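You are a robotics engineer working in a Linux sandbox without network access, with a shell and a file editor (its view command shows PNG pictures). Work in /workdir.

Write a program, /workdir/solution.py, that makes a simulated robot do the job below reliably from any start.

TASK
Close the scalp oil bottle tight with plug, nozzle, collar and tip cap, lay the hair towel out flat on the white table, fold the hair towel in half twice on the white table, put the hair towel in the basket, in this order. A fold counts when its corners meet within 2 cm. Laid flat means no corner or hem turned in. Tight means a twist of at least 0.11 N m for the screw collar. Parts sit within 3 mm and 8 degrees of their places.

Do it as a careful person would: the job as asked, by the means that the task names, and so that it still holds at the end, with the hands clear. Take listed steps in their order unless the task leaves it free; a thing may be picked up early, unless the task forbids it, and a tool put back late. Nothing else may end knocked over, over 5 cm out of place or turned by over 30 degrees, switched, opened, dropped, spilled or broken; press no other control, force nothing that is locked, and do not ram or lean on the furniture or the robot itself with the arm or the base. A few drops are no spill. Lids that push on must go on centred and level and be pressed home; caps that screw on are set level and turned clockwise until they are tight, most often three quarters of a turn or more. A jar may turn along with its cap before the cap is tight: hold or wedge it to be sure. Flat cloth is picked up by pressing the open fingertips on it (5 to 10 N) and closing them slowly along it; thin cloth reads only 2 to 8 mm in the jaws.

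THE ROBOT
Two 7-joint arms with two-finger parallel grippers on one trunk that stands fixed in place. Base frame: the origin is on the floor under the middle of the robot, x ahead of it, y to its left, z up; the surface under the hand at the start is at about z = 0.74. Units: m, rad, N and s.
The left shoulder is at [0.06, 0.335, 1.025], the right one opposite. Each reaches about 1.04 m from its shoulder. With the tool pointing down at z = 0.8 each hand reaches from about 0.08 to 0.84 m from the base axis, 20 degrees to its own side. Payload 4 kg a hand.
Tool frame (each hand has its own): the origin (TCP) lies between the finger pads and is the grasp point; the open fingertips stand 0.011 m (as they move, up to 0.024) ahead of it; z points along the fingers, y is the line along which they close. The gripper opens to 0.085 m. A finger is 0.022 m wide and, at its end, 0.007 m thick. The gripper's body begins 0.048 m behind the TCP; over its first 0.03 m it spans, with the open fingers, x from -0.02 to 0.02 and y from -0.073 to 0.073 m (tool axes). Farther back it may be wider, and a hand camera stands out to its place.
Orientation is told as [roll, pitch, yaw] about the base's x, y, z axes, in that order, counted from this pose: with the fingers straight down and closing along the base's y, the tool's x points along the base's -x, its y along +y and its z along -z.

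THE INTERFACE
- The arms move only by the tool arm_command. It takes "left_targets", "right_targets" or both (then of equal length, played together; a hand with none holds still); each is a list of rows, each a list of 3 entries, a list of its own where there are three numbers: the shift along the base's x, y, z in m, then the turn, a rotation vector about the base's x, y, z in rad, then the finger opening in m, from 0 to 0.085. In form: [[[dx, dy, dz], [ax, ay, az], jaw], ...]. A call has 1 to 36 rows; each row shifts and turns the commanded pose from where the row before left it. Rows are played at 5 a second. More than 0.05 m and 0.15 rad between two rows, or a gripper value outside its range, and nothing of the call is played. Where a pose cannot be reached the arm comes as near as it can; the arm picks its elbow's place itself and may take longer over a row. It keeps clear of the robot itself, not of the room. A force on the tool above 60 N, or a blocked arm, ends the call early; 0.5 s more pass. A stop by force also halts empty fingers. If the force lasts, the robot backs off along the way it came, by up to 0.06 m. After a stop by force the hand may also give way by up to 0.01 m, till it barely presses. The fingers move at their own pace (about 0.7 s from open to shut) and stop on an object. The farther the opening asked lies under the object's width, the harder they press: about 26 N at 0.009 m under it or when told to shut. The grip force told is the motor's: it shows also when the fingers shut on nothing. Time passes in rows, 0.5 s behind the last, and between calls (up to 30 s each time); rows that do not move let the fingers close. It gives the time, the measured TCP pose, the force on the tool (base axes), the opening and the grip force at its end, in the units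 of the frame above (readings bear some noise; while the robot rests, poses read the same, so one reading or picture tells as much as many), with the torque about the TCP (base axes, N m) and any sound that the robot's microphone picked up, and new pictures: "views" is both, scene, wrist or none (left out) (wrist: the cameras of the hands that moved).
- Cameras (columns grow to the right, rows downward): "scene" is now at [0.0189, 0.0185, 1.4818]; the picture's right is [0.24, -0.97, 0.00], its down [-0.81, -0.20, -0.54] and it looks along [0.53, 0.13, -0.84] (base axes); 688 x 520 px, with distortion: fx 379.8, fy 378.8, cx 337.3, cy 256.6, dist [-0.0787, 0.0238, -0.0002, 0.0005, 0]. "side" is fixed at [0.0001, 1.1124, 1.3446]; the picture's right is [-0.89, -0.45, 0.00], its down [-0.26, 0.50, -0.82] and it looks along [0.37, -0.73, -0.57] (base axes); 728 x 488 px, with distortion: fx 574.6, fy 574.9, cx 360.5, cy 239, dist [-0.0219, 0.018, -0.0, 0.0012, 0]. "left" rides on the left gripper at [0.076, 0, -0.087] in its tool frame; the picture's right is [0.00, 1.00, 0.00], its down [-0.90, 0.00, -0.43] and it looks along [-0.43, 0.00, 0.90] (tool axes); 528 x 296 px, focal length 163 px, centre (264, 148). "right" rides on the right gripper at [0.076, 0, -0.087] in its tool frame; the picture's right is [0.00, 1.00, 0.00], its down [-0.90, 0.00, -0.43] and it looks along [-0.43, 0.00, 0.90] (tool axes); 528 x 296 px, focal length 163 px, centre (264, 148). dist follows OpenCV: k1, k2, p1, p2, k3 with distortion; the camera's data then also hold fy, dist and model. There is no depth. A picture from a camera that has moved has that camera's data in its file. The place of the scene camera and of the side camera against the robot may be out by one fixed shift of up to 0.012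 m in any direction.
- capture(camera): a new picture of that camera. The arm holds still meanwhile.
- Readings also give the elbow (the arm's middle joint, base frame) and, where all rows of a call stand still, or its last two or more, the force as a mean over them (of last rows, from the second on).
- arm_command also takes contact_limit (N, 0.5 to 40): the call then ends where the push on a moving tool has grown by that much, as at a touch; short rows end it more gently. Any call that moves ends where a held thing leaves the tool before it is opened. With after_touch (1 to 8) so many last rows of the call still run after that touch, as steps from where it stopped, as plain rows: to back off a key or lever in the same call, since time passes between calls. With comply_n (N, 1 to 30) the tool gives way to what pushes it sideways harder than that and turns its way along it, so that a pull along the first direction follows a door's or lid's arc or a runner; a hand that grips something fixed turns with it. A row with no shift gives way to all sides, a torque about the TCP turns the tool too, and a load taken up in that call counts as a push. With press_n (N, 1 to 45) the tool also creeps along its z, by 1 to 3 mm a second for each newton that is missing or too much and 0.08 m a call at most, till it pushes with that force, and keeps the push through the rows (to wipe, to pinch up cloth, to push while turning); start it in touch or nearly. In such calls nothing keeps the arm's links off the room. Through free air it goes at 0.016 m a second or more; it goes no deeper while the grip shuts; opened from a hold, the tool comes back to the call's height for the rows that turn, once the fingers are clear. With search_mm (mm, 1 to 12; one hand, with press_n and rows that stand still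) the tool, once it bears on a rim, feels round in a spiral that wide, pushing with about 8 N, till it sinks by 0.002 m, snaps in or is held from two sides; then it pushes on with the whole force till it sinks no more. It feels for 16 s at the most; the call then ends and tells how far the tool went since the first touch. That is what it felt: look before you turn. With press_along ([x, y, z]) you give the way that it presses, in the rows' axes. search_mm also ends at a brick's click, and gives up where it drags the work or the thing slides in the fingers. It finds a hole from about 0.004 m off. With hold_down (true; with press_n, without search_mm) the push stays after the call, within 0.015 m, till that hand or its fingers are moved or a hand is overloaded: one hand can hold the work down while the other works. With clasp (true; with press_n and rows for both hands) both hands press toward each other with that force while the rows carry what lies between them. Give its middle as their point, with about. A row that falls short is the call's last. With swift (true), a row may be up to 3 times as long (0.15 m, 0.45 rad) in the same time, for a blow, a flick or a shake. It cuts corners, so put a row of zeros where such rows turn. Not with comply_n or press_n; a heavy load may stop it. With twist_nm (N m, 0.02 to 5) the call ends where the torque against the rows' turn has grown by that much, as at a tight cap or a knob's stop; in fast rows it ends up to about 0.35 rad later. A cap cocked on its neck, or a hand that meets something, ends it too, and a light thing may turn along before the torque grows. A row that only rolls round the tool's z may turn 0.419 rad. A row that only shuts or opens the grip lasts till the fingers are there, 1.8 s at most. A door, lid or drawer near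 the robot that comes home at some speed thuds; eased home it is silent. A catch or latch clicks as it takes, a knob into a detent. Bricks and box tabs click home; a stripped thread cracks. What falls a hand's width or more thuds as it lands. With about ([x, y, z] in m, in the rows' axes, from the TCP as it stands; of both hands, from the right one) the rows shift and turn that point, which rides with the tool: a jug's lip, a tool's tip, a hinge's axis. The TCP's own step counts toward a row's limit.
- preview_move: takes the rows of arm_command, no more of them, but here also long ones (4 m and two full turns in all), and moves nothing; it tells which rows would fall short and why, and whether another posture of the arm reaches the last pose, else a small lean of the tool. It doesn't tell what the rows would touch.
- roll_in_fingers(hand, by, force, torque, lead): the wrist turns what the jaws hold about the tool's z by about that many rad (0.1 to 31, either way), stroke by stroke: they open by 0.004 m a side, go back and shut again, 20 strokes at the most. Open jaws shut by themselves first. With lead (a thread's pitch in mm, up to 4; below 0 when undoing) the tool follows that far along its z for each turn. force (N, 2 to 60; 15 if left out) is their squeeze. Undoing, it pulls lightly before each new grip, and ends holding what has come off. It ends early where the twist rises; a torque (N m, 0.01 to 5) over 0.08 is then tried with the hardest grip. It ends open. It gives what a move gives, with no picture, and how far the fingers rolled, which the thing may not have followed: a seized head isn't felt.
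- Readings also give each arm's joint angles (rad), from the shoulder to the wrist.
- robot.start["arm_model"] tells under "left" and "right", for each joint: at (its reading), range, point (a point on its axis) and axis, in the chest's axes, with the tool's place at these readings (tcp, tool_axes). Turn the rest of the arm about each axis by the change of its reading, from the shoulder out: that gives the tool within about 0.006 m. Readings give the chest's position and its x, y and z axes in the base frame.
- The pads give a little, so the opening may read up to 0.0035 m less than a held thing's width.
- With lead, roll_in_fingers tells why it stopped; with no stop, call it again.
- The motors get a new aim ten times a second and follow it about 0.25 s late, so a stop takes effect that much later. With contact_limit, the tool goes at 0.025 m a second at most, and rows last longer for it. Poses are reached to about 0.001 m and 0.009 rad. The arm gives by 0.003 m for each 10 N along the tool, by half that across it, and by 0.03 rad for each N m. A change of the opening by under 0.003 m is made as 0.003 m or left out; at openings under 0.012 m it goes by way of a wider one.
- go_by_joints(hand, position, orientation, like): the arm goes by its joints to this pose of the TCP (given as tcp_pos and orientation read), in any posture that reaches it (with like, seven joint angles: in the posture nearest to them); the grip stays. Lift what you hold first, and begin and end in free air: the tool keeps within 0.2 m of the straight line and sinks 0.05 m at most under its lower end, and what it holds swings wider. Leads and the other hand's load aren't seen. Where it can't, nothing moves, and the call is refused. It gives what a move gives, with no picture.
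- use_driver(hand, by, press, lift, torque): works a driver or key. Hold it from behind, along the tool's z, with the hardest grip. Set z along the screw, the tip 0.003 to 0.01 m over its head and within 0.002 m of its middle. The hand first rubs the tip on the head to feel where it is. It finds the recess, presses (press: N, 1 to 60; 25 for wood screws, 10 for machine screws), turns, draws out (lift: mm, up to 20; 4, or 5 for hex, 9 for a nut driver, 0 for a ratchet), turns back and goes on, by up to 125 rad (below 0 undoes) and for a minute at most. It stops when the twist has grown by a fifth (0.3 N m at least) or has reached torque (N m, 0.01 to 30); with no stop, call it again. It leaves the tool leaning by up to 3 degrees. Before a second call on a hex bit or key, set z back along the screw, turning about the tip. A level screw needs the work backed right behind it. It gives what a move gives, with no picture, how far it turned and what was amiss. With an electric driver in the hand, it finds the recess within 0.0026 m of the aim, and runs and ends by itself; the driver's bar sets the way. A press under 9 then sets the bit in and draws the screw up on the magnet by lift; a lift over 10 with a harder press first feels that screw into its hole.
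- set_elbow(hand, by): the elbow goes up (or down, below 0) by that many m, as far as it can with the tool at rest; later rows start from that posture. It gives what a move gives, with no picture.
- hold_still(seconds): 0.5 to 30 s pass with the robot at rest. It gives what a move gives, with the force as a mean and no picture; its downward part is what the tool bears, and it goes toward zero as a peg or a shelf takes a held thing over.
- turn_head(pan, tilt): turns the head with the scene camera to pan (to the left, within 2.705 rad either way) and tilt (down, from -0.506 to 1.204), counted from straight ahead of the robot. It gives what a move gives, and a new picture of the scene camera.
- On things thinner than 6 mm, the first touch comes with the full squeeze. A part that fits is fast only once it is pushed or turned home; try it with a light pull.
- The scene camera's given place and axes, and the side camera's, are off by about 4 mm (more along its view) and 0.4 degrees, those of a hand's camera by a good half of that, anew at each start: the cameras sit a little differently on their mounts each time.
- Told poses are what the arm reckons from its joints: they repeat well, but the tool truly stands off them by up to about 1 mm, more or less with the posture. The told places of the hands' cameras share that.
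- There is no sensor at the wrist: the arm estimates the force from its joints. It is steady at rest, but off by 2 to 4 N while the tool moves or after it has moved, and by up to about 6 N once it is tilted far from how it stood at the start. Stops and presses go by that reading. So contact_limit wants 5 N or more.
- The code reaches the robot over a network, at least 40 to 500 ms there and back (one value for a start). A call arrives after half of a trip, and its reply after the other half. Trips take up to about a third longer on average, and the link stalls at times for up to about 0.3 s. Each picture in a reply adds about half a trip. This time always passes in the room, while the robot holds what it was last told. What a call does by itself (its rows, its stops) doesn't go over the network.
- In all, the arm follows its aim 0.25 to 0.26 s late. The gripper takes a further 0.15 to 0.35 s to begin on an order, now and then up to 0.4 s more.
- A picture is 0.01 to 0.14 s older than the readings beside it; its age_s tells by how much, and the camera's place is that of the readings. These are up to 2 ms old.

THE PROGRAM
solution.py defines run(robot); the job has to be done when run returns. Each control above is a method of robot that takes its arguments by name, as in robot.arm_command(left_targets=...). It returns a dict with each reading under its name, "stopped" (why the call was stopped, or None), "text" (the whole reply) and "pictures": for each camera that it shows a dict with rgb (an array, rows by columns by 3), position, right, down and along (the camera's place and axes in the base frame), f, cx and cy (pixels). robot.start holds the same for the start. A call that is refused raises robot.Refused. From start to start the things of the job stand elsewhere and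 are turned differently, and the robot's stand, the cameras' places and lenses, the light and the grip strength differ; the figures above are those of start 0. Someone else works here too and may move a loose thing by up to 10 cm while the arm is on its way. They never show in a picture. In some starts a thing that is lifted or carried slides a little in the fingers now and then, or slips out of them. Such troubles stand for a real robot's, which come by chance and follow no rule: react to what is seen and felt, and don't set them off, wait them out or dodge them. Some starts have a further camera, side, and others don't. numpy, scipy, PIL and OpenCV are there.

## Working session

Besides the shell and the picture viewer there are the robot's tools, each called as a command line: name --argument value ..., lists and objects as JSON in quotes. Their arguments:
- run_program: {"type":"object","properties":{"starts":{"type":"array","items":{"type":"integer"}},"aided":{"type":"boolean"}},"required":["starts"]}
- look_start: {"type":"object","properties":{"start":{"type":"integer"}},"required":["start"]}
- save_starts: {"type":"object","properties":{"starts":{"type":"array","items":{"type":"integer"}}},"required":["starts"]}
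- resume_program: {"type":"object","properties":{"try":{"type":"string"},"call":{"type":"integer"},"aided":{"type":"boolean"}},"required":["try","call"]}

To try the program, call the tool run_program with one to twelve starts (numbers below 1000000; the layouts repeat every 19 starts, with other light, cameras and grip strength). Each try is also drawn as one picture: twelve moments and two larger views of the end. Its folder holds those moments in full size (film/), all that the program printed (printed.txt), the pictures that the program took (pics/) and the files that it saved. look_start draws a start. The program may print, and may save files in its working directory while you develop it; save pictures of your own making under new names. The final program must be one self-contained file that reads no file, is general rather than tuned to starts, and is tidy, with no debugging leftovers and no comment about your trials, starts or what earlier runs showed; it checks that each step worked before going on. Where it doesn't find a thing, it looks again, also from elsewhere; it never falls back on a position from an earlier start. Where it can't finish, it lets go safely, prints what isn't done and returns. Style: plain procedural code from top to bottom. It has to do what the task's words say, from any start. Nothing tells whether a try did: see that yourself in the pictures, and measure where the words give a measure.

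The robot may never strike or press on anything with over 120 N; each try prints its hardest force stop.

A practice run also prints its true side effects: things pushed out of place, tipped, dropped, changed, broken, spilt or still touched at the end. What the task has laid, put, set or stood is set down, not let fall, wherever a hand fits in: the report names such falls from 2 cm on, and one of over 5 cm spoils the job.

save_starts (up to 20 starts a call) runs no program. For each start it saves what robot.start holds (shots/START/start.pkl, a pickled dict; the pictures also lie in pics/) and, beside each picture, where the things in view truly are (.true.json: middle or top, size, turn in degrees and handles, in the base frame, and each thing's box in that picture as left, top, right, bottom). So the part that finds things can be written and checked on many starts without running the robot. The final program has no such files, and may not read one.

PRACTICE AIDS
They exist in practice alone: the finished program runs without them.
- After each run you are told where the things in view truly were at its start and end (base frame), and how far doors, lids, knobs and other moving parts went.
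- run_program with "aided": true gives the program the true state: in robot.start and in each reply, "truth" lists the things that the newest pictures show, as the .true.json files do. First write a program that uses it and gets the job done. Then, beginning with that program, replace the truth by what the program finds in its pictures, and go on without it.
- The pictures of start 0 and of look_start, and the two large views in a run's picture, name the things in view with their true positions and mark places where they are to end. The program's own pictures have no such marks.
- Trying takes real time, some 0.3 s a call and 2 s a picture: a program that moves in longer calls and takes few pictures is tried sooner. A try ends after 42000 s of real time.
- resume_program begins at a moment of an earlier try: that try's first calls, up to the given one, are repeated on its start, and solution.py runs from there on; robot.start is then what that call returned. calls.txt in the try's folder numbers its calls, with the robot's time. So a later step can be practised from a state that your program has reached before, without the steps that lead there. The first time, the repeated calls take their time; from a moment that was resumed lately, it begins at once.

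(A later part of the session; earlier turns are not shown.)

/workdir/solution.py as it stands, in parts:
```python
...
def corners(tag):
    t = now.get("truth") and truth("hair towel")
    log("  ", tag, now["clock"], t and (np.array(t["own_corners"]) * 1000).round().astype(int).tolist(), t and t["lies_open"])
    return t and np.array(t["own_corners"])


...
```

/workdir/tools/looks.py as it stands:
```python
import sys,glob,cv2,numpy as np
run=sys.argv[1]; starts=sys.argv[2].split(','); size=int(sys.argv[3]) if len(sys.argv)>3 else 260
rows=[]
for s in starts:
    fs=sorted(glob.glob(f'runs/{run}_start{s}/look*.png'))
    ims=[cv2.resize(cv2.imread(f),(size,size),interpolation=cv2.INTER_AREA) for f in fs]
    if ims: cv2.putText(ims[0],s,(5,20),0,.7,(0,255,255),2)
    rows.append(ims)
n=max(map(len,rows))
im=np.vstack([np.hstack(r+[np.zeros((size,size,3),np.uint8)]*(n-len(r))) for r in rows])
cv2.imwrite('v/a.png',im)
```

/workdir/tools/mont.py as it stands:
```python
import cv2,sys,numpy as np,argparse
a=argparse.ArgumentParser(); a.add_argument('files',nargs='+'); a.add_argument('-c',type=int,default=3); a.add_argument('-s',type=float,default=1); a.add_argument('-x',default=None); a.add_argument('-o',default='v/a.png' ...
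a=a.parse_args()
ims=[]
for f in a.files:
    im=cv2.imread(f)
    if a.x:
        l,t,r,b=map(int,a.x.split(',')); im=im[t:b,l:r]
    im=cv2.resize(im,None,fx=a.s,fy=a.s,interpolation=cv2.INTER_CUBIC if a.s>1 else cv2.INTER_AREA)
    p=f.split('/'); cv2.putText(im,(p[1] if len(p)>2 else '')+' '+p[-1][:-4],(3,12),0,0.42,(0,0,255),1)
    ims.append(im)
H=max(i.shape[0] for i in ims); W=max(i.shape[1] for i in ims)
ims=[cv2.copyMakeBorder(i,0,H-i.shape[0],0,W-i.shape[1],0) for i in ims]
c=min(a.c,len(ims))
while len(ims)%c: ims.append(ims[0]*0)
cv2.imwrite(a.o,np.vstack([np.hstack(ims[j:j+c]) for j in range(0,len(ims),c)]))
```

View /workdir/v/a.png

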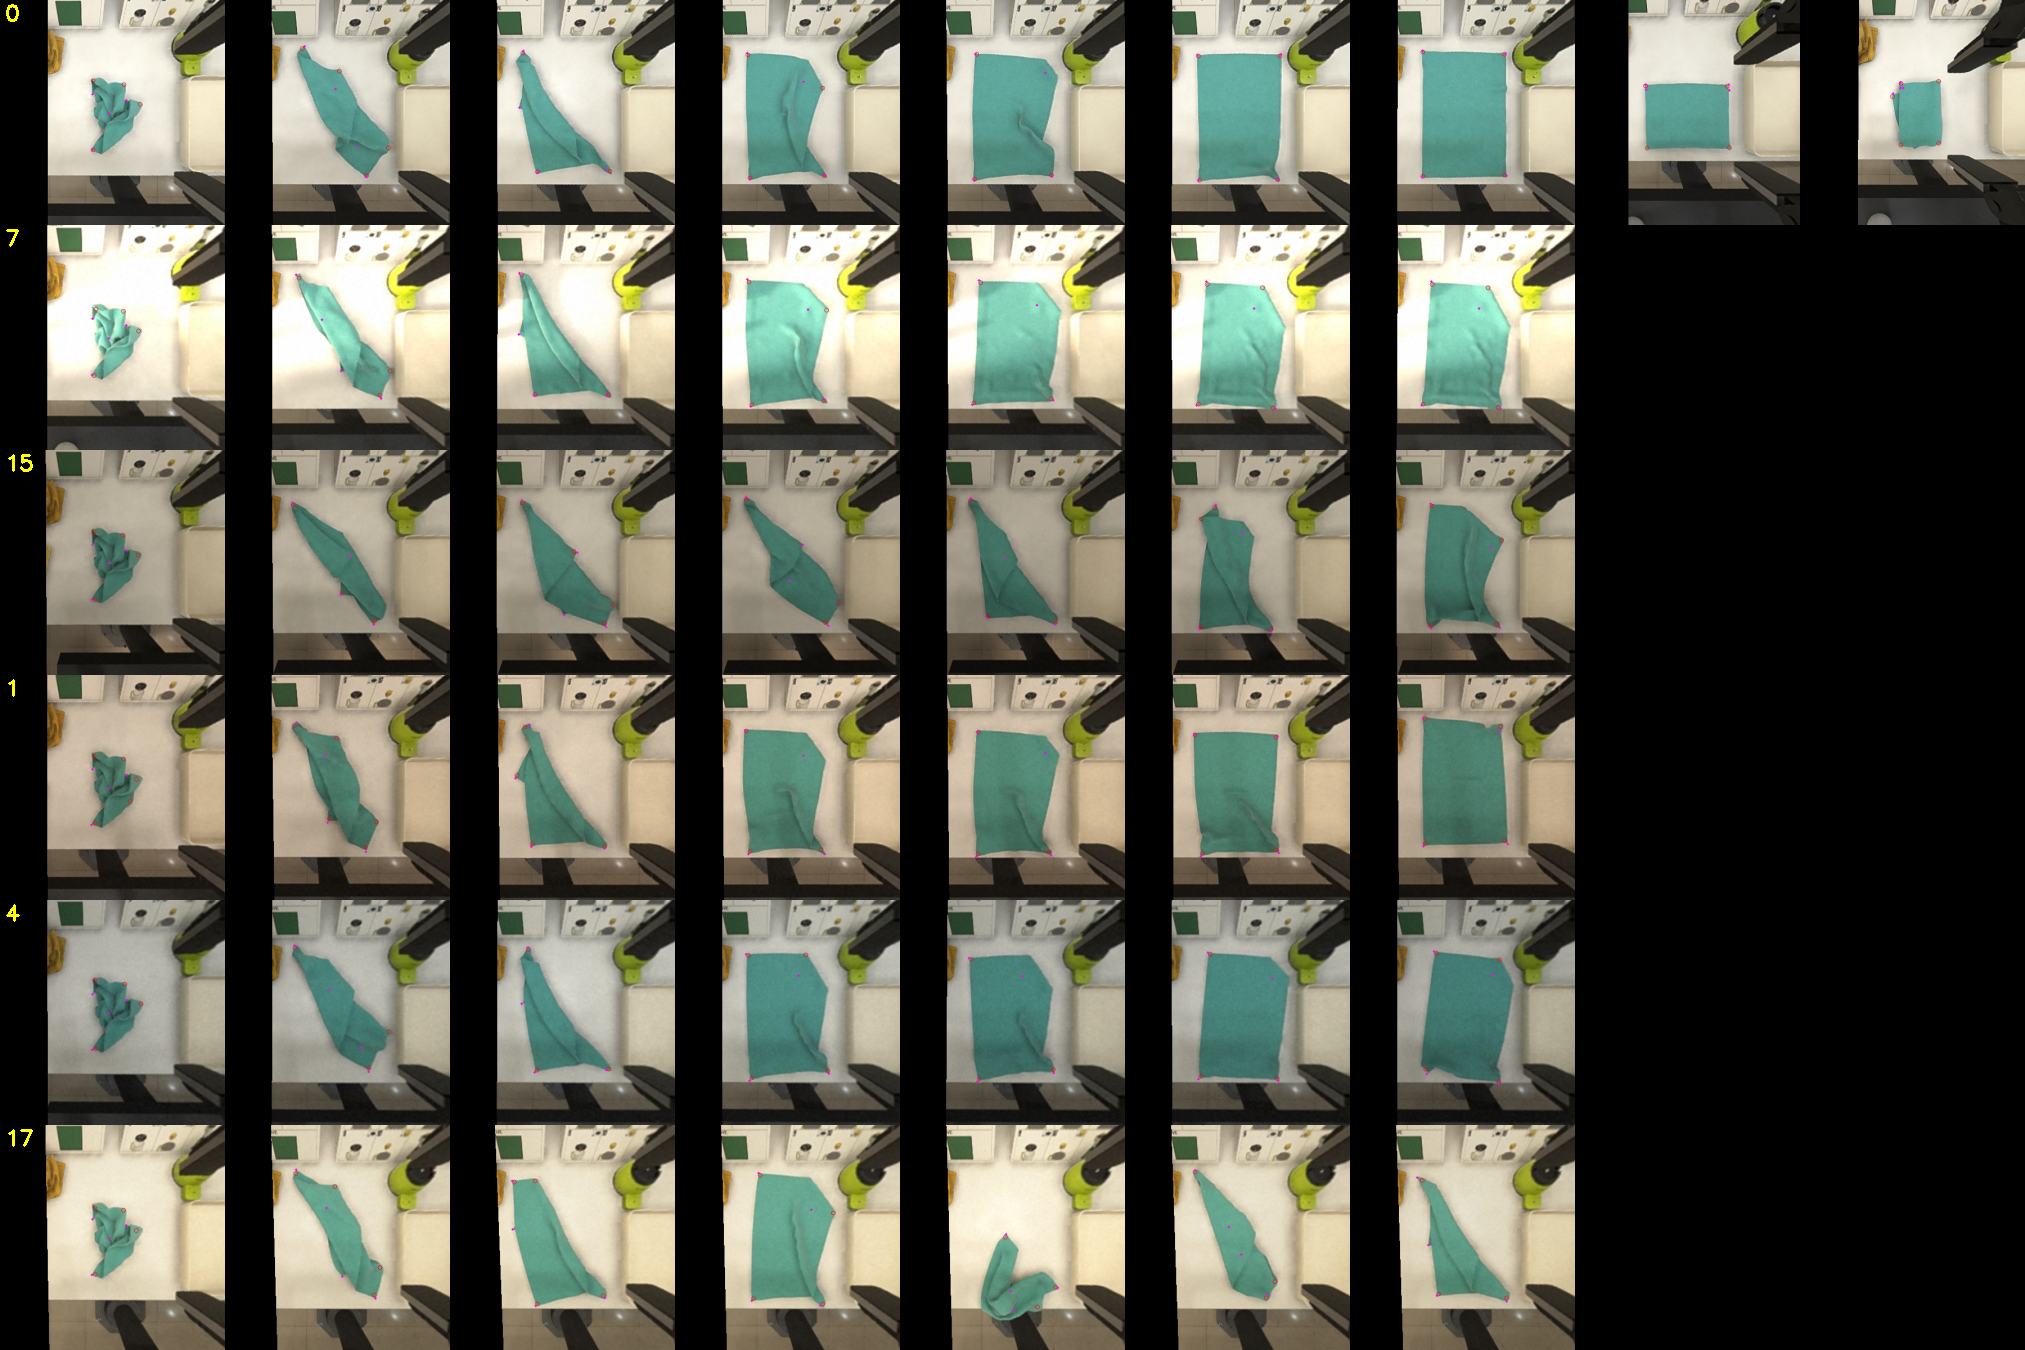

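```bash
cd /workdir && for s in 4 7 1; do echo == $s; awk '/ACTION hem/{f=1} f' runs/027_start$s/log.txt | grep -E "ACTION|hang|released|^pinched" | sed -E 's/np.float64//g; s/^pinched t ([0-9.]+) r [0-9]+ (.) (\[[^]]*\]) F (\[[^]]*\]) w ([0-9.]+).*/P \2 w \5/' | tr -d ',' | tr '\n' ' ' | sed 's/ACTION/\n/g' | tr -s ' '; echo; done; echo; awk '/ACTION diag/{n++} n==2' runs/027_start17/log.txt | head -12 | cut -c1-250; grep -h -E "stopped|straightened|reach" runs/027_start*/log.txt | cut -c1-150 | sort | uniq -c | sort -rn | head -14
```

```text
== 4

 hem [(1.69) (0.8)] P l w 0.0055 P r w 0.0036 hang 103.3 [[788 59 1177] [790 322 1166] [825 275 750] [799 150 844]] 0.1 released 117.8 [[344 36 744] [318 317 743] [769 331 743] [693 144 743]] 0.86 
 hem [(1.54) (1.44)] P l w 0.0005 P r w 0.0065 released 142.8 [[346 36 743] [315 308 744] [755 339 743] [691 146 743]] 0.86 
 hem [(1.65) (1.22)] P l w 0.0036 P r w 0.0053 hang 168.3 [[795 51 1155] [800 322 1142] [821 246 754] [747 62 825]] 0.09 released 182.7 [[318 39 743] [325 321 743] [774 288 743] [682 60 743]] 0.94 
 hem [(1.62) (1.65)] P l w 0.0031 P r w 0.0048 hang 207.7 [[800 52 1133] [792 308 1133] [828 242 757] [799 66 829]] 0.1 released 223.4 [[308 53 745] [342 310 744] [778 284 743] [695 74 743]] 0.92 
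 hem [(1.66) (1.32)] P l w 0.0053 P r w 0.0077 hang 251.3 [[813 55 1147] [780 320 1136] [855 341 815] [798 73 833]] 0.12 released 266.9 [[320 55 743] [300 336 746] [706 345 743] [693 52 743]] 0.88 
== 7

 hem [(1.69) (0.73)] P l w 0.0036 P r w 0.0068 hang 96.4 [[748 7 1170] [753 259 1132] [797 256 785] [747 72 866]] 0.1 released 110.3 [[289 0 763] [267 265 745] [719 276 744] [610 59 743]] 0.83 
 hem [(1.45) (0.75)] P l w 0.006 P r w 0.006 hang 135.7 [[739 12 1181] [744 251 1138] [798 211 787] [731 33 863]] 0.12 released 151.0 [[288 -12 743] [272 276 743] [714 252 743] [625 47 743]] 0.9 
 hem [(1.44) (1.58)] P l w 0.0064 P r w 0.0068 hang 175.7 [[728 10 1146] [741 262 1161] [784 209 785] [757 79 828]] 0.1 released 190.1 [[257 -2 745] [270 278 743] [710 245 743] [614 74 743]] 0.88 
 hem [(1.38) (1.44)] P l w 0.0 P r w 0.0 released 204.8 [[257 -2 745] [270 278 743] [710 245 743] [614 74 743]] 0.88 
 hem [(1.38) (1.46)] P l w 0.0 P r w 0.0 released 218.9 [[257 -2 745] [270 278 743] [710 245 743] [614 74 743]] 0.88 
== 1

 hem [(1.61) (0.84)] P l w 0.0038 P r w 0.0038 hang 117.5 [[782 -98 1184] [804 158 1136] [836 156 800] [779 -51 850]] 0.11 released 133.1 [[324 -98 756] [324 172 744] [762 185 743] [674 -24 743]] 0.82 
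 hem [(1.35) (0.81)] P l w 0.008 P r w 0.0048 hang 163.6 [[781 -99 1165] [798 153 1139] [848 124 798] [779 -63 861]] 0.13 released 179.4 [[319 -103 745] [314 162 744] [759 159 743] [684 -84 743]] 0.85 
 hem [(1.41) (0.81)] P l w 0.0061 P r w 0.0048 hang 210.4 [[797 -92 1160] [808 157 1135] [851 166 816] [805 -96 839]] 0.13 released 226.7 [[327 -114 743] [315 164 744] [749 188 743] [743 -110 743]] 0.89 
 hemfar [(1.67) (1.68)] P l w 0.0077 P r w 0.0032 hang 255.4 [[330 -129 764] [312 163 755] [355 164 1183] [344 -91 1125]] 0.09 released 271.0 [[361 -127 743] [352 172 744] [804 172 749] [760 -98 743]] 0.96 
 hem [(1.61) (1.73)] P l w 0.0 P r w 0.0048 released 294.7 [[355 -118 743] [347 161 744] [789 183 746] [758 -102 743]] 0.95 

ACTION diagonal
pinched t 132.6 r 1510 l [0.854, 0.252, 0.768, -2.466, -0.029, -0.285] F [-0.8, -0.9, 9.8] w 0.0023 9.1
pinched t 132.6 r 1510 r [0.459, 0.084, 0.767, -2.576, 0.007, -0.007] F [-3.1, 0.6, 8.4] w 0.0072 19.3
   pinched 132.6 [[421, 79, 768], [462, 302, 743], [910, 269, 743], [760, 97, 743]] 0.76
carry stopped in row 10 (left hand): the held thing left the tool; the commanded pose is now the measured one [([0.85, 0.26, 1.01, -2.46, -0.05, -0.45], 0.0, [0.2, 0.9, 0.3, 0.6, -0.3, 1.2, -0.7]), ([0.46, 0.08, 1.01, -2.58, -0.01, 0.0], 0.0068, [1.0
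   c 136.7 [[421, 72, 1011], [417, 59, 774], [771, 213, 743], [609, 85, 743]] 0.23
   hang 138.1 [[421, 73, 1011], [410, 81, 774], [771, 213, 743], [609, 85, 743]] 0.23
carry [([0.85, 0.3, 0.78, -2.32, -0.01, -0.26], 0.0, [0.1, 1.3, 0.2, 0.5, -0.3, 1.1, -0.8]), ([0.48, 0.07, 0.78, -2.44, 0.0, 0.0], 0.0068, [0.9, 0.9, 0.3, 1.3, -0.3, 0.9, 0.2])]
   c 149.0 [[448, 60, 777], [383, 164, 645], [673, 205, 743], [470, 192, 743]] 0.32
   released 152.9 [[482, 23, 751], [403, 177, 626], [673, 207, 743], [471, 191, 743]] 0.34
   look 5 155.6 [[482, 23, 751], [401, 177, 626], [673, 207, 743], [471, 191, 743]] 0.34
   rect [0.4745 0.201 ] -0.705 [0.1832 0.2165] 0.0745 tips [([0.414, 0.093], 2.21), ([0.485, 0.03], 1.42), ([0.662, 0.208], 1.54)] hems []
      2 pinch stopped stopped in row 8 (right hand): the held thing left the tool; the commanded pose is now the measured one
      1 straightened left [-0.323, 0.267, -0.209, 1.641, 0.054, 1.236, -0.04]
      1 pinched t 229.4 r 2581 l [0.549, 0.126, 0.94, -2.147, -0.002, -0.016] F [-1.3, 0.0, 2.2] w 0.0581 0.0 left hand out of reach, approached as far as the
      1 pinch stopped stopped in row 9 (right hand): the held thing left the tool; the commanded pose is now the measured one
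      1 carry stopped in row 9 (left hand): the held thing left the tool; the commanded pose is now the measured one [([0.47, 0.28, 0.77, -0.63, 0.0, -0.0], 0
      1 carry stopped in row 9 (left hand): the held thing left the tool; the commanded pose is now the measured one [([0.47, 0.28, 0.77, -0.62, 0.01, -0.0], 
      1 carry stopped in row 9 (left hand): the held thing left the tool; the commanded pose is now the measured one [([0.36, 0.29, 0.77, -3.76, 0.0, -0.0], 0
      1 carry stopped in row 3 (right hand): the held thing left the tool; the commanded pose is now the measured one [([0.68, 0.23, 0.83, -2.25, 0.01, 0.01],
      1 carry stopped in row 3 (left hand): the held thing left the tool; the commanded pose is now the measured one [([0.4, 0.24, 0.82, -3.73, 0.0, 0.0], 0.0
      1 carry stopped in row 3 (left hand): the held thing left the tool; the commanded pose is now the measured one [([0.39, 0.25, 0.83, -4.04, 0.0, 0.0], 0.
      1 carry stopped in row 3 (left hand): the held thing left the tool; the commanded pose is now the measured one [([0.35, 0.26, 0.82, -3.75, 0.0, 0.01], 0
      1 carry stopped in row 10 (left hand): the held thing left the tool; the commanded pose is now the measured one [([0.85, 0.26, 1.01, -2.46, -0.05, -0.45
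      1 carry left hand out of reach, approached as far as the arm can: row 8 (row 8: joint 4 at its end (1 is at the shoulder); short by 0.003 m and 0.105 ra
      1 carry left hand out of reach, approached as far as the arm can: row 7 (row 7: joint 4 at its end (1 is at the shoulder); short by 0.003 m and 0.122 ra
```

```bash
cd /workdir && python tools/looks.py 027 2,5,10,3,6,14 225
```

```text
(no output)
```

View /workdir/v/a.png

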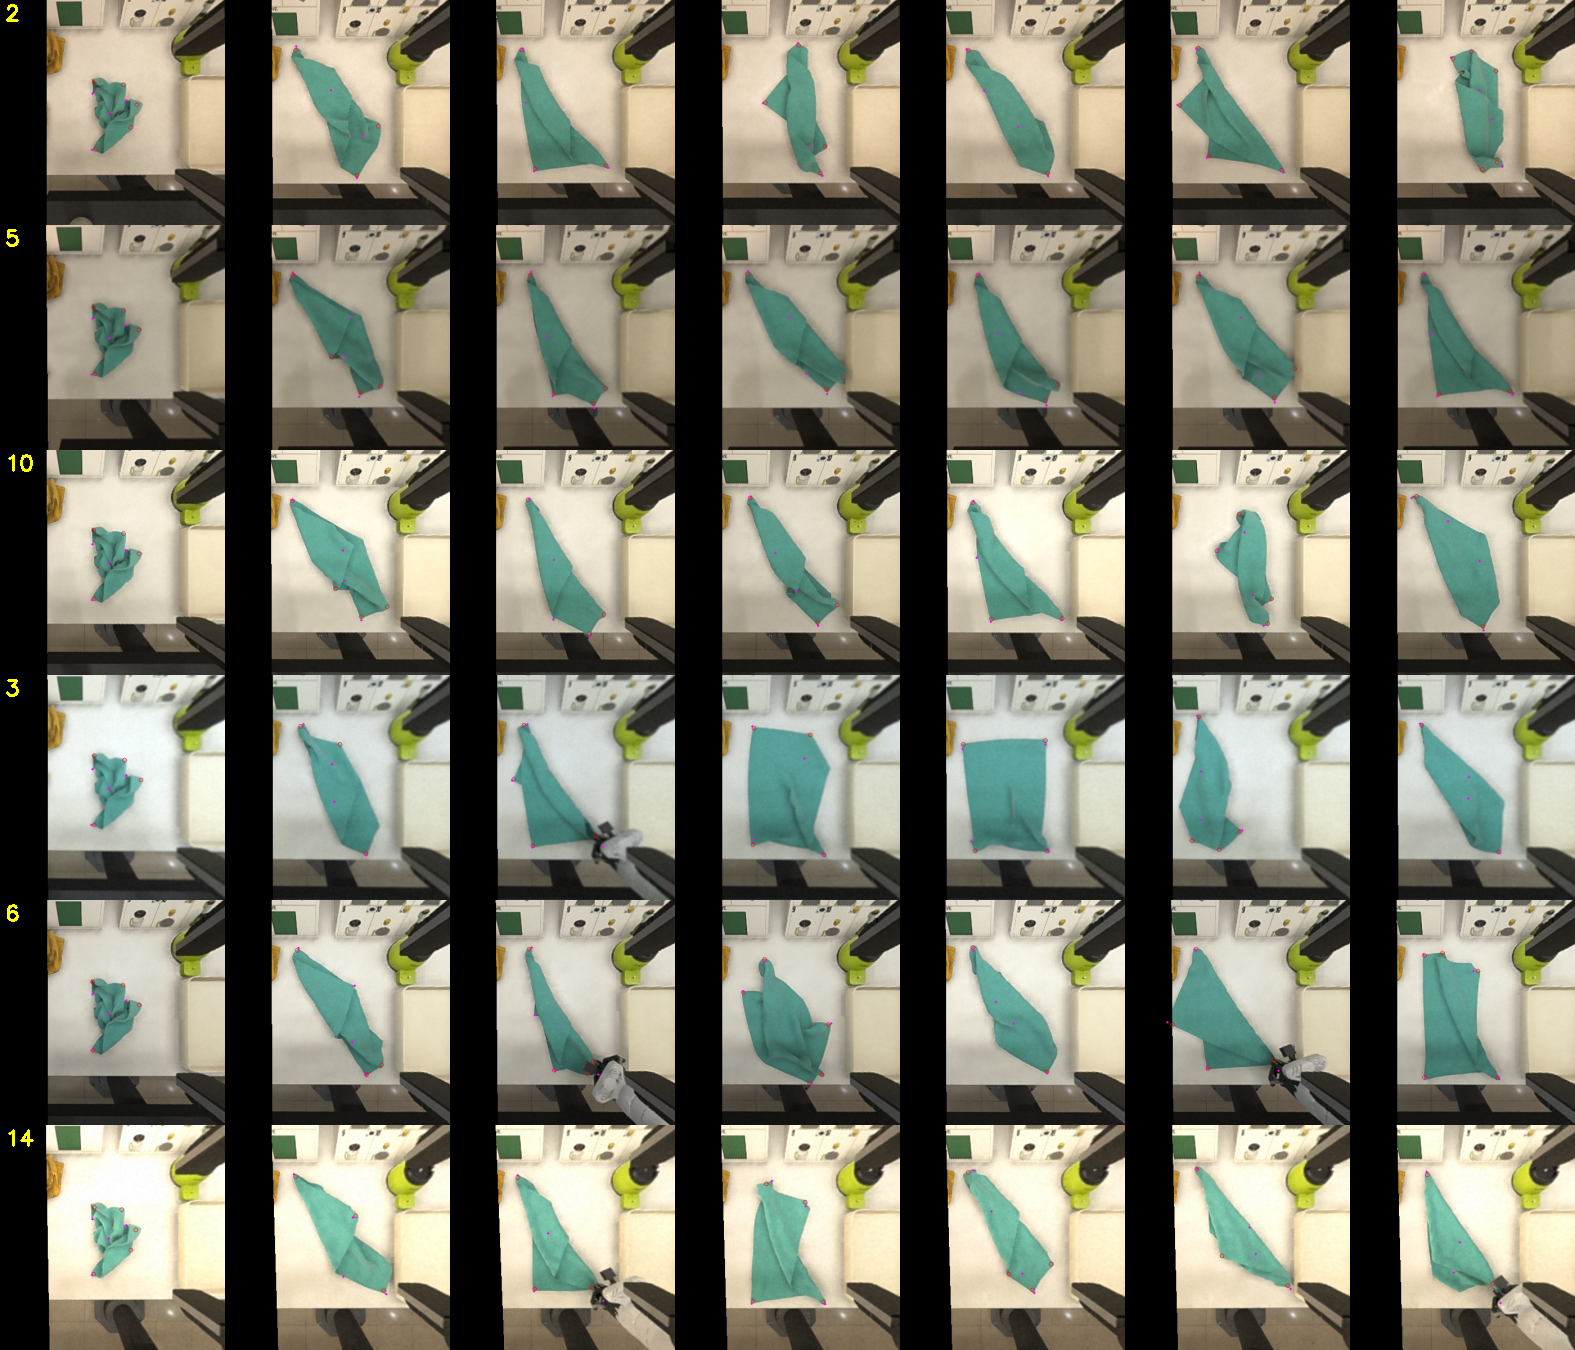

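```bash
cd /workdir && awk '/ACTION hemfar/{f=1} f' runs/027_start0/log.txt | sed -E 's/np.float64//g; s/ r [0-9]+ / /; s/, /,/g' | cut -c1-230 | grep -v "^   c " ; echo; tail -9 runs/027_start1/log.txt | sed -E 's/np.float64//g; s/ r [0-9]+ / /; s/, /,/g' | cut -c1-250; grep -h "flat?" runs/027_start{1,4}/log.txt | tail -11 | tr '\n' ' '
```

```text
ACTION hemfar [(1.7),(1.71)]
pinched t 214.6 l [0.735,0.242,0.768,-2.34,-0.003,-0.013] F [0.3,0.7,7.9] w 0.006 19.5
pinched t 214.6 r [0.735,0.013,0.767,-3.956,0.069,-0.145] F [-0.8,-1.3,7.7] w 0.0 19.8
   pinched 214.6 [[335,-23,743],[333,277,743],[768,272,761],[791,3,743]] 0.93
   released 219.1 [[335,-23,743],[332,276,744],[781,275,747],[772,-21,743]] 0.98
   look 7 222.7 [[335,-23,743],[332,276,744],[781,275,747],[772,-21,743]] 0.98
   rect [0.5532 0.1269] -0.003 [0.4413 0.2931] 0.0044 tips [([0.338,-0.019],1.61),([0.768,-0.017],1.7),([0.776,0.273],1.58),([0.334,0.274],1.61)] hems [0.007,0.01]
flat? [0.441 0.293] 0.0044 0.0068
FLAT 222.7
pinched t 234.4 l [0.563,0.252,0.768,-1.571,-0.002,-0.011] F [-0.9,0.6,8.0] w 0.0048 25.6
pinched t 234.4 r [0.562,0.002,0.767,-1.571,0.003,-0.007] F [1.8,0.3,7.8] w 0.0044 26.1
   pinched 234.4 [[356,-21,743],[357,278,744],[766,278,747],[767,-19,743]] 0.92
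carry [([0.61,0.26,1.0,-1.58,-0.0,0.01],0.0044,[0.3,0.6,0.4,1.1,-0.2,1.4,-1.5]),([0.61,0.01,1.0,-1.57,0.0,-0.01],0.0044,[0.6,0.9,0.3,0.6,-0.2,1.7,1.1])]
   hang 238.8 [[609,-18,770],[596,277,772],[633,282,771],[616,-8,773]] 0.08
carry [([0.37,0.26,0.78,-1.57,0.0,0.0],0.0044,[0.4,0.6,0.2,2.3,-0.3,0.3,-1.5]),([0.37,0.01,0.78,-1.57,0.0,-0.01],0.0044,[1.0,0.7,0.3,1.8,-0.3,0.6,1.0])]
   released 248.8 [[561,-17,743],[563,280,743],[581,283,745],[580,-14,743]] 0.5
   look 8 252.0 [[561,-17,743],[563,280,743],[581,283,745],[580,-14,743]] 0.5
   rect [0.4682 0.134 ] 0.006 [0.2248 0.2919] 0.0053 tips [([0.355,-0.017],1.48),([0.573,-0.008],1.79),([0.576,0.281],1.66),([0.353,0.276],1.61)] hems []
FOLD1 252.0
pinched t 265.0 l [0.56,0.144,0.77,-3.14,-0.007,-0.0] F [0.6,2.7,10.9] w 0.0144 25.7
pinched t 265.0 r [0.391,0.143,0.77,0.001,0.011,-0.005] F [0.6,-1.2,11.1] w 0.0104 22.9
   pinched 265.0 [[566,5,743],[570,253,743],[587,256,746],[584,15,743]] 0.42
carry [([0.56,0.39,0.93,-3.14,-0.0,0.0],0.0137,[-0.1,0.6,-0.0,1.5,0.0,1.1,0.1]),([0.39,0.39,0.93,0.0,0.35,-0.17],0.0096,[1.1,1.0,-0.1,0.6,0.1,1.1,2.0])]
   hang 270.4 [[559,384,752],[573,399,789],[588,409,793],[577,392,776]] 0.11
carry [([0.57,0.14,0.79,-3.14,0.0,0.0],0.0137,[0.4,0.8,-0.0,1.5,0.0,0.8,-0.4]),([0.4,0.14,0.79,0.0,0.01,0.0],0.0092,[0.9,0.9,-0.1,1.3,0.1,0.9,2.2])]
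   released 278.9 [[548,283,743],[568,256,750],[588,257,753],[568,247,743]] 0.27
   look 9 284.4 [[548,283,743],[568,256,750],[588,257,753],[568,247,743]] 0.27
   rect [0.4739 0.1908] 0.084 [0.2234 0.1552] 0.018 tips [([0.371,0.12],1.96),([0.592,0.119],1.53),([0.584,0.254],2.0),([0.538,0.283],2.26),([0.367,0.255],1.84)] hems []
FOLD2 284.4
pinched t 297.2 l [0.571,0.127,0.774,-3.06,-0.001,-0.007] F [-0.7,2.3,8.1] w 0.0112 24.0
pinched t 297.2 r [0.4,0.114,0.779,0.084,0.012,-0.004] F [3.2,1.9,7.9] w 0.0112 25.3
   pinched 297.2 [[560,256,743],[579,227,749],[597,226,750],[578,219,743]] 0.24
carry [([0.57,-0.0,0.92,-3.14,0.0,0.0],0.0096,[0.6,0.8,-0.0,1.0,0.0,1.3,-0.6]),([0.4,-0.01,0.92,0.01,-0.01,0.0],0.0081,[0.7,0.5,-0.1,1.6,0.1,1.0,2.3])]
   hang 301.8 [[562,-9,745],[584,-5,786],[606,5,792],[581,-2,767]] 0.12
carry [([0.58,-0.26,0.79,-3.15,-0.21,-0.18],0.0092,[0.9,1.2,0.0,0.6,-0.0,1.0,-0.8]),([0.4,-0.26,0.79,-0.0,0.0,0.0],0.0081,[0.1,0.6,-0.2,2.2,0.2,0.5,2.7])]
   released 310.4 [[564,-122,747],[590,-157,753],[612,-163,752],[586,-158,748]] 0.28
STOWED 310.4
   END 312.6 [[564,-122,747],[590,-157,753],[612,-163,752],[586,-158,748]] 0.28

   released 271.0 [[361,-127,743],[352,172,744],[804,172,749],[760,-98,743]] 0.96
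   look 7 275.1 [[361,-127,743],[352,172,744],[804,172,749],[760,-98,743]] 0.96
   rect [0.5782 0.0293] -0.013 [0.4283 0.2827] 0.0232 tips [([0.372,-0.119],1.73),([0.779,-0.103],1.28),([0.805,0.168],1.41),([0.361,0.166],1.61)] hems [0.051,0.013]
flat? [0.428 0.283] 0.0232 0.0166
ACTION hem [(1.61),(1.73)]
pinched t 290.2 l [0.394,0.135,0.768,-3.892,-0.001,-0.001] F [0.6,-1.1,8.1] w 0.0 22.5
pinched t 290.2 r [0.402,-0.086,0.768,-2.337,0.009,-0.008] F [1.6,1.7,7.9] w 0.0048 22.5
   pinched 290.2 [[358,-115,748],[344,150,744],[789,183,746],[758,-102,743]] 0.91
   released 294.7 [[355,-118,743],[347,161,744],[789,183,746],[758,-102,743]] 0.95
flat? [0.409 0.26 ] 0.0281 0.0399 flat? [0.41  0.265] 0.0239 0.0268 flat? [0.417 0.276] 0.0269 0.0175 flat? [0.428 0.283] 0.0232 0.0166 flat? [0.212 0.118] 0.0385 0.043 flat? [0.421 0.177] 0.0885 0.158 flat? [0.401 0.15 ] 0.0683 0.0961 flat? [0.421 0.266] 0.0344 0.0476 flat? [0.416 0.266] 0.0326 0.0457 flat? [0.432 0.284] 0.0296 0.0414 flat? [0.424 0.283] 0.0295 0.0419 
```

```bash
cd /workdir && ls runs/027_start0/pics | tail -22 | grep png | tr '\n' ' '; python tools/mont.py runs/027_start0/look07.png runs/027_start0/look08.png runs/027_start0/look09.png $(ls runs/027_start0/pics/*_right.png | tail -1) -c 2 -s 1.2
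```

```text
079_right.png 086_scene.png 090_left.png 090_right.png 097_scene.png 101_left.png 101_right.png 107_scene.png 111_left.png 111_right.png 111_scene.png 
```

View /workdir/v/a.png

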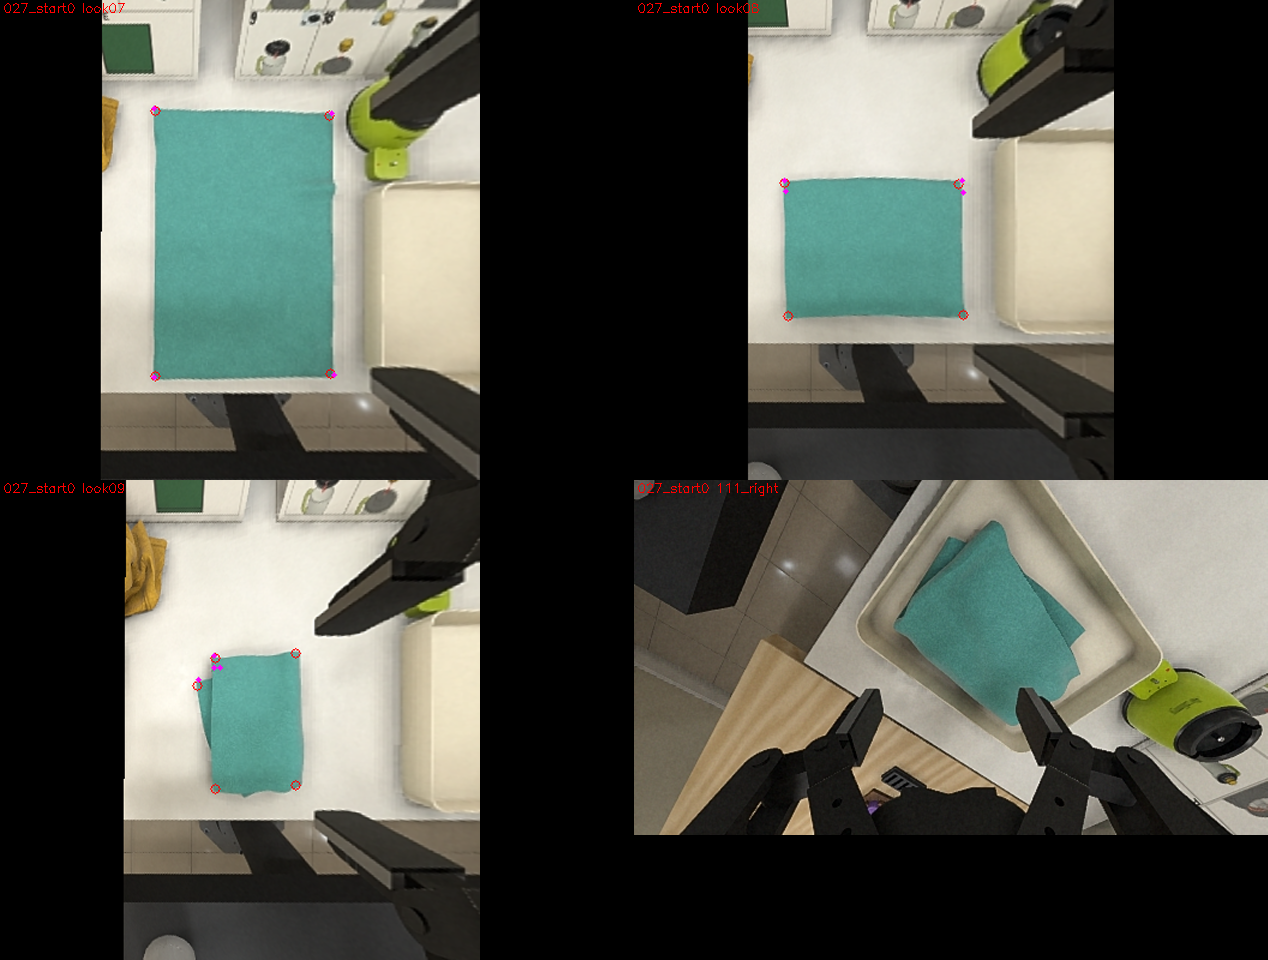

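```bash
cd /workdir
python - <<'E'
import cv2,numpy as np
a=cv2.imread('runs/027_start0/pics/111_right.png')[20:220,200:400]
b=cv2.imread('runs/027_start0/pics/101_left.png'); print(b.shape)
c=cv2.imread('runs/027_start0/pics/107_scene.png')
d=cv2.imread('runs/027_start0/pics/086_scene.png')
def crop(im,n=200):
    t=(im[...,1].astype(int)-im[...,2]>40)&(im[...,0].astype(int)-im[...,2]>30)
    ys,xs=np.nonzero(t); y,x=int(np.median(ys)),int(np.median(xs))
    y=min(max(y,n//2),im.shape[0]-n//2)
    return cv2.resize(im[y-n//2:y+n//2,x-n//2:x+n//2],(600,600),interpolation=cv2.INTER_CUBIC)
cv2.imwrite('v/a.png',np.vstack([np.hstack([cv2.resize(a,(600,600),interpolation=cv2.INTER_CUBIC),crop(b,170)]),np.hstack([crop(c),crop(d)])]))
E
grep -n -E " (222|223|252|284)\.[0-9] s" runs/027_start0/calls.txt
```

```text
(296, 528, 3)
58:58 222.7 s arm_command
67:67 252.0 s arm_command
76:76 284.4 s arm_command
numpy/_core/fromnumeric.py:3860: RuntimeWarning: Mean of empty slice.
  return _methods._mean(a, axis=axis, dtype=dtype,
numpy/_core/_methods.py:144: RuntimeWarning: invalid value encountered in scalar divide
  ret = ret.dtype.type(ret / rcount)
Traceback (most recent call last):
  File "<stdin>", line 11, in <module>
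  File "<stdin>", line 8, in crop
ValueError: cannot convert float NaN to integer
```

View /workdir/v/a.png

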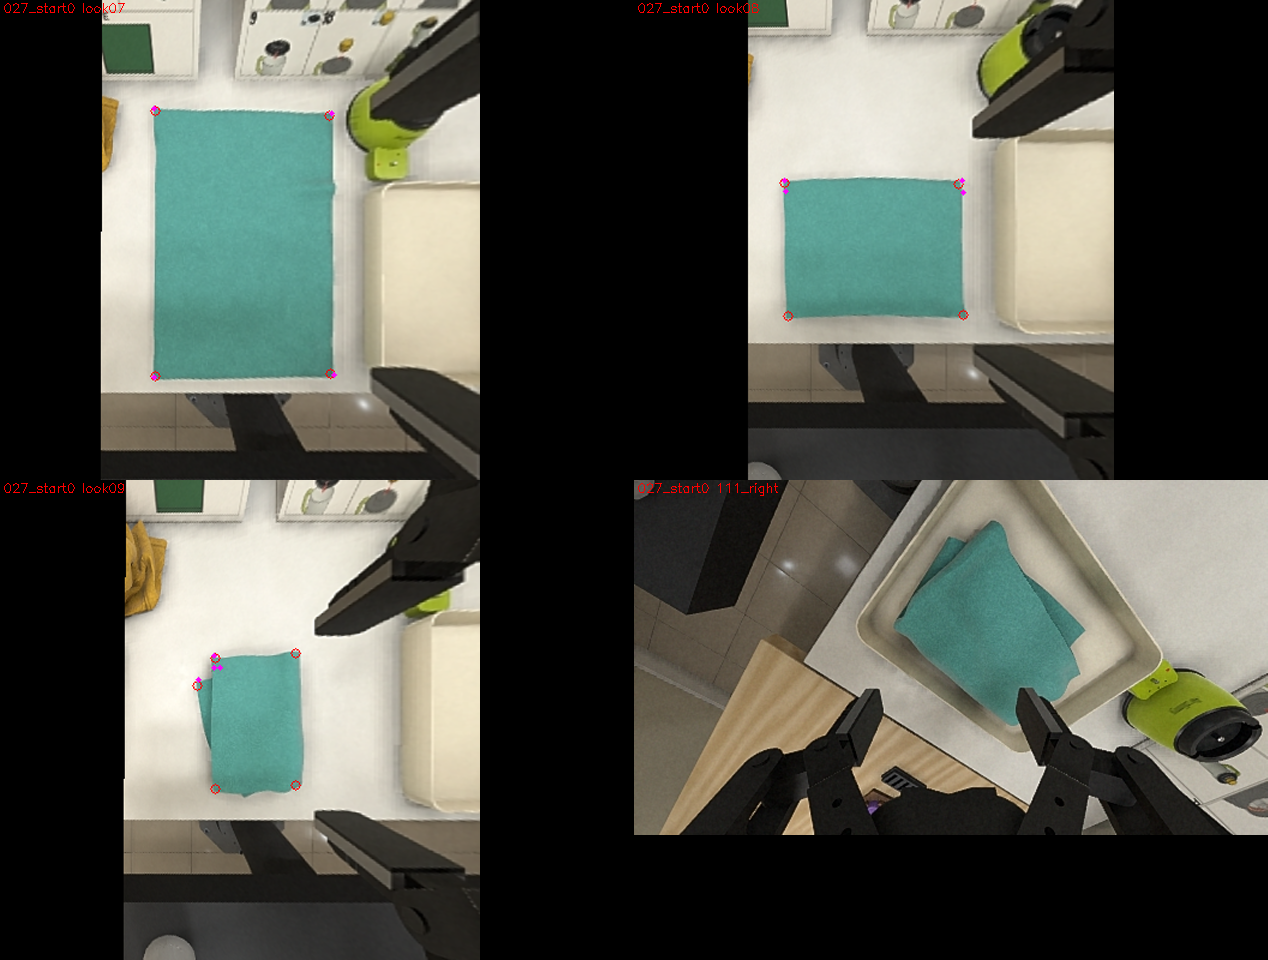

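```bash
cd /workdir && python - <<'E'
import cv2,numpy as np
def crop(f,n):
    im=cv2.imread(f)
    t=(im[...,1].astype(int)-im[...,2]>40)&(im[...,0].astype(int)-im[...,2]>30)
    ys,xs=np.nonzero(t); y,x=int(np.median(ys)),int(np.median(xs))
    y=min(max(y,n//2),im.shape[0]-n//2)
    g=im[y-n//2:y+n//2,x-n//2:x+n//2]
    g=cv2.resize(g,(700,700),interpolation=cv2.INTER_CUBIC).astype(float)
    return np.clip((g-g[...,1].mean())*1.8+150,0,255).astype(np.uint8)
cv2.imwrite('v/a.png',np.hstack([crop('runs/027_start0/pics/111_right.png',190),crop('runs/027_start0/pics/101_left.png',150)]))
E
```

```text
(no output)
```

View /workdir/v/a.png

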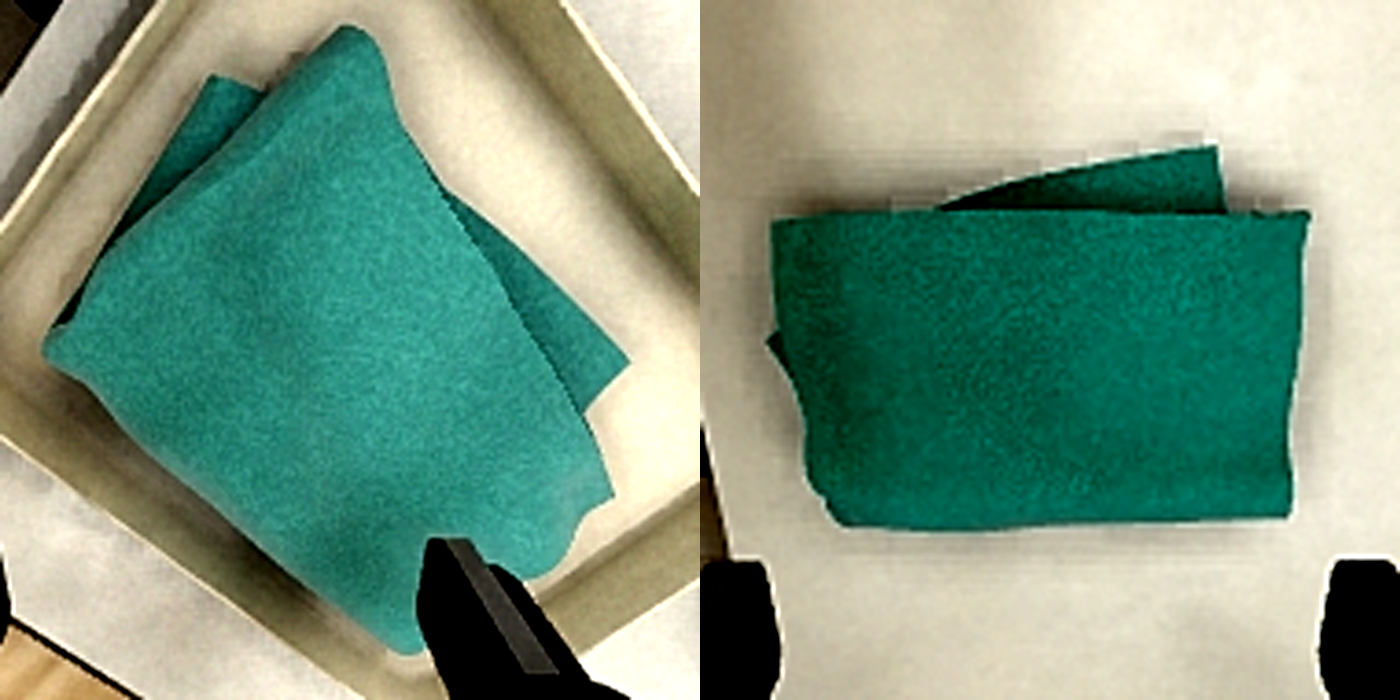

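```bash
cd /workdir
ls runs | grep -E "^02[1-3]"; sed -n '/^def run/,$p' runs/023_start0/solution.py | tail -42 | cut -c1-220; tail -22 runs/023_start0/printed.txt | cut -c1-200
```

```text
021_start0
022_start0
023_start0
def run(robot):
    begin(robot)
    c = corners("once")
    travel(robot, {"left": [pose_at("left", (0.48, 0.27, 0.92), -np.pi / 2)], "right": [pose_at("right", (0.48, -0.05, 0.92), -1.5 * np.pi)]})
    mid = c[:, :2].mean(0)
    u = unit(((c[0] + c[3]) - (c[1] + c[2]))[:2]); v = np.array([-u[1], u[0]])
    a = heading(v)
    yaws = {"left": -np.pi / 2, "right": -1.5 * np.pi}
    pinch_at(robot, {"left": pose_at("left", (*(mid + 0.185 * v), 0.775), a - np.pi), "right": pose_at("right", (*(mid + 0.016 * v), 0.775), a - 2 * np.pi)}, 0.065, 12)
    m = (tcp("left") + tcp("right"))[:2] / 2
    half = np.linalg.norm(tcp("left") - tcp("right")) / 2 + 0.001
    way = np.array([-1.0, 0])
    carry2(robot, [(m, 0.90, 0)], way, half, yaws, step=0.02); corners("vertical")
    c = lay2(robot, np.array([0.48, m[1]]), way, half, yaws, 0.15, 0.78)
    nose = np.array(truth("hair towel")["corners"])[:, 0]
    nose = np.sort(nose)[:2].mean()
    rows = lambda j: {h: [still(x)[0] for x in j] for h in HANDS}
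    poses = lambda dx, z: {h: [np.array([nose + dx, m[1] + s * (half - 0.008), z, yaws[h], 0, -0.78])] for h, s in (("left", 1), ("right", -1))}
    travel(robot, poses(-0.03, 0.82), jaw=0.07)
    travel(robot, poses(-0.005, 0.786), step=0.015)
    travel(robot, poses(0.022, 0.786), step=0.008, views="wrist"); corners("round"); show("r", "left"); show("r", "right")
    note(robot.capture(camera="side"))
    play(robot, rows([0.05, 0.03, 0]), views="wrist"); corners("regrip"); show("r", "left"); show("r", "right")
    note(robot.capture(camera="side"))
    carry2(robot, [(np.array([nose + 0.06, m[1]]), 0.83, 0.78), (np.array([nose + 0.14, m[1]]), 0.92, 0.78)], way, half - 0.008, yaws, step=0.02)
    lay2(robot, np.array([0.48, m[1]]), way, half - 0.008, yaws, 0.15, 0.78)
vertical [[0.518, -0.008, 0.781], [0.486, 0.008, 0.78], [0.507, 0.017, 0.762], [0.523, 0.01, 0.762]] 0.1
[] [1.7, -2.0, -0.5] [0.7, 0.5, -1.7]
hang [[0.727, -0.003, 0.8], [0.681, 0.006, 0.795], [0.722, 0.017, 0.779], [0.732, 0.014, 0.781]] 0.11
['left hand out of reach, approached as far as the arm can: row 25 (row 25: joint 4 at its end (1 is at the shoulder); short by 0.007 m and 0.0 rad)'] [1.4, -1.8, 0.1] [2.7, 0.8, 2.7]
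laid [[0.606, -0.008, 0.748], [0.576, 0.0, 0.743], [0.614, 0.011, 0.743], [0.622, 0.007, 0.749]] 0.27
['left hand out of reach, approached as far as the arm can: row 2 (row 2: joint 4, 6 at its end (1 is at the shoulder); short by 0.02 m and 0.0 rad)'] [0.4, -0.9, 0.1] [2.7, -0.3, 1.6]
up [[0.606, -0.008, 0.748], [0.576, 0.0, 0.743], [0.614, 0.011, 0.743], [0.622, 0.007, 0.749]] 0.3
p [[2.0, -10.0], [-28.0, -2.0], [10.0, 8.0], [18.0, 5.0]] spread 0.0465 [[0.459, 0.005, 0.757], [0.606, -0.008, 0.748], [0.633, 0.215, 0.764], [0.479, 0.225, 0.756]] 0.774
round [[0.608, -0.007, 0.748], [0.578, 0.001, 0.743], [0.616, 0.012, 0.743], [0.624, 0.008, 0.749]] 0.28
r t 197.5 r 770 l [0.491, 0.183, 0.786, -1.571, -0.0, -0.782] F [1.0, -1.2, 0.1] w 0.0705 0.1
r t 197.5 r 770 r [0.491, 0.032, 0.786, -4.706, 0.005, -0.782] F [1.2, 0.0, 1.1] w 0.0699 0.7
regrip [[0.625, -0.005, 0.748], [0.595, 0.002, 0.743], [0.632, 0.015, 0.743], [0.641, 0.01, 0.749]] 0.27
r t 200.9 r 818 l [0.491, 0.183, 0.786, -1.57, -0.002, -0.782] F [0.8, -1.2, 0.2] w 0.0081 25.8
r t 200.9 r 818 r [0.491, 0.032, 0.787, -4.707, 0.004, -0.784] F [1.3, 0.2, 1.0] w 0.0081 25.9
[] [1.1, -0.6, -1.2] [1.0, -0.4, 1.4]
[] [0.7, -2.9, 0.6] [0.5, 0.8, 0.1]
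hang [[0.73, -0.002, 0.798], [0.699, 0.006, 0.792], [0.723, 0.012, 0.774], [0.736, 0.016, 0.777]] 0.11
[] [1.3, -2.0, 2.1] [1.6, 0.2, 1.8]
laid [[0.602, -0.003, 0.752], [0.588, 0.006, 0.743], [0.614, 0.012, 0.743], [0.619, 0.015, 0.752]] 0.26
['left hand out of reach, approached as far as the arm can: row 1 (row 1: joint 4, 6 at its end (1 is at the shoulder); short by 0.008 m and 0.0 rad)'] [1.4, -1.5, 2.3] [1.5, -0.1, 1.9]
up [[0.602, -0.002, 0.751], [0.589, 0.006, 0.743], [0.614, 0.012, 0.743], [0.619, 0.016, 0.752]] 0.27
p [[-4.0, -10.0], [-17.0, -2.0], [8.0, 4.0], [13.0, 8.0]] spread 0.0316 [[0.467, 0.226, 0.766], [0.455, 0.005, 0.76], [0.602, -0.002, 0.751], [0.613, 0.223, 0.768]] 0.774
```

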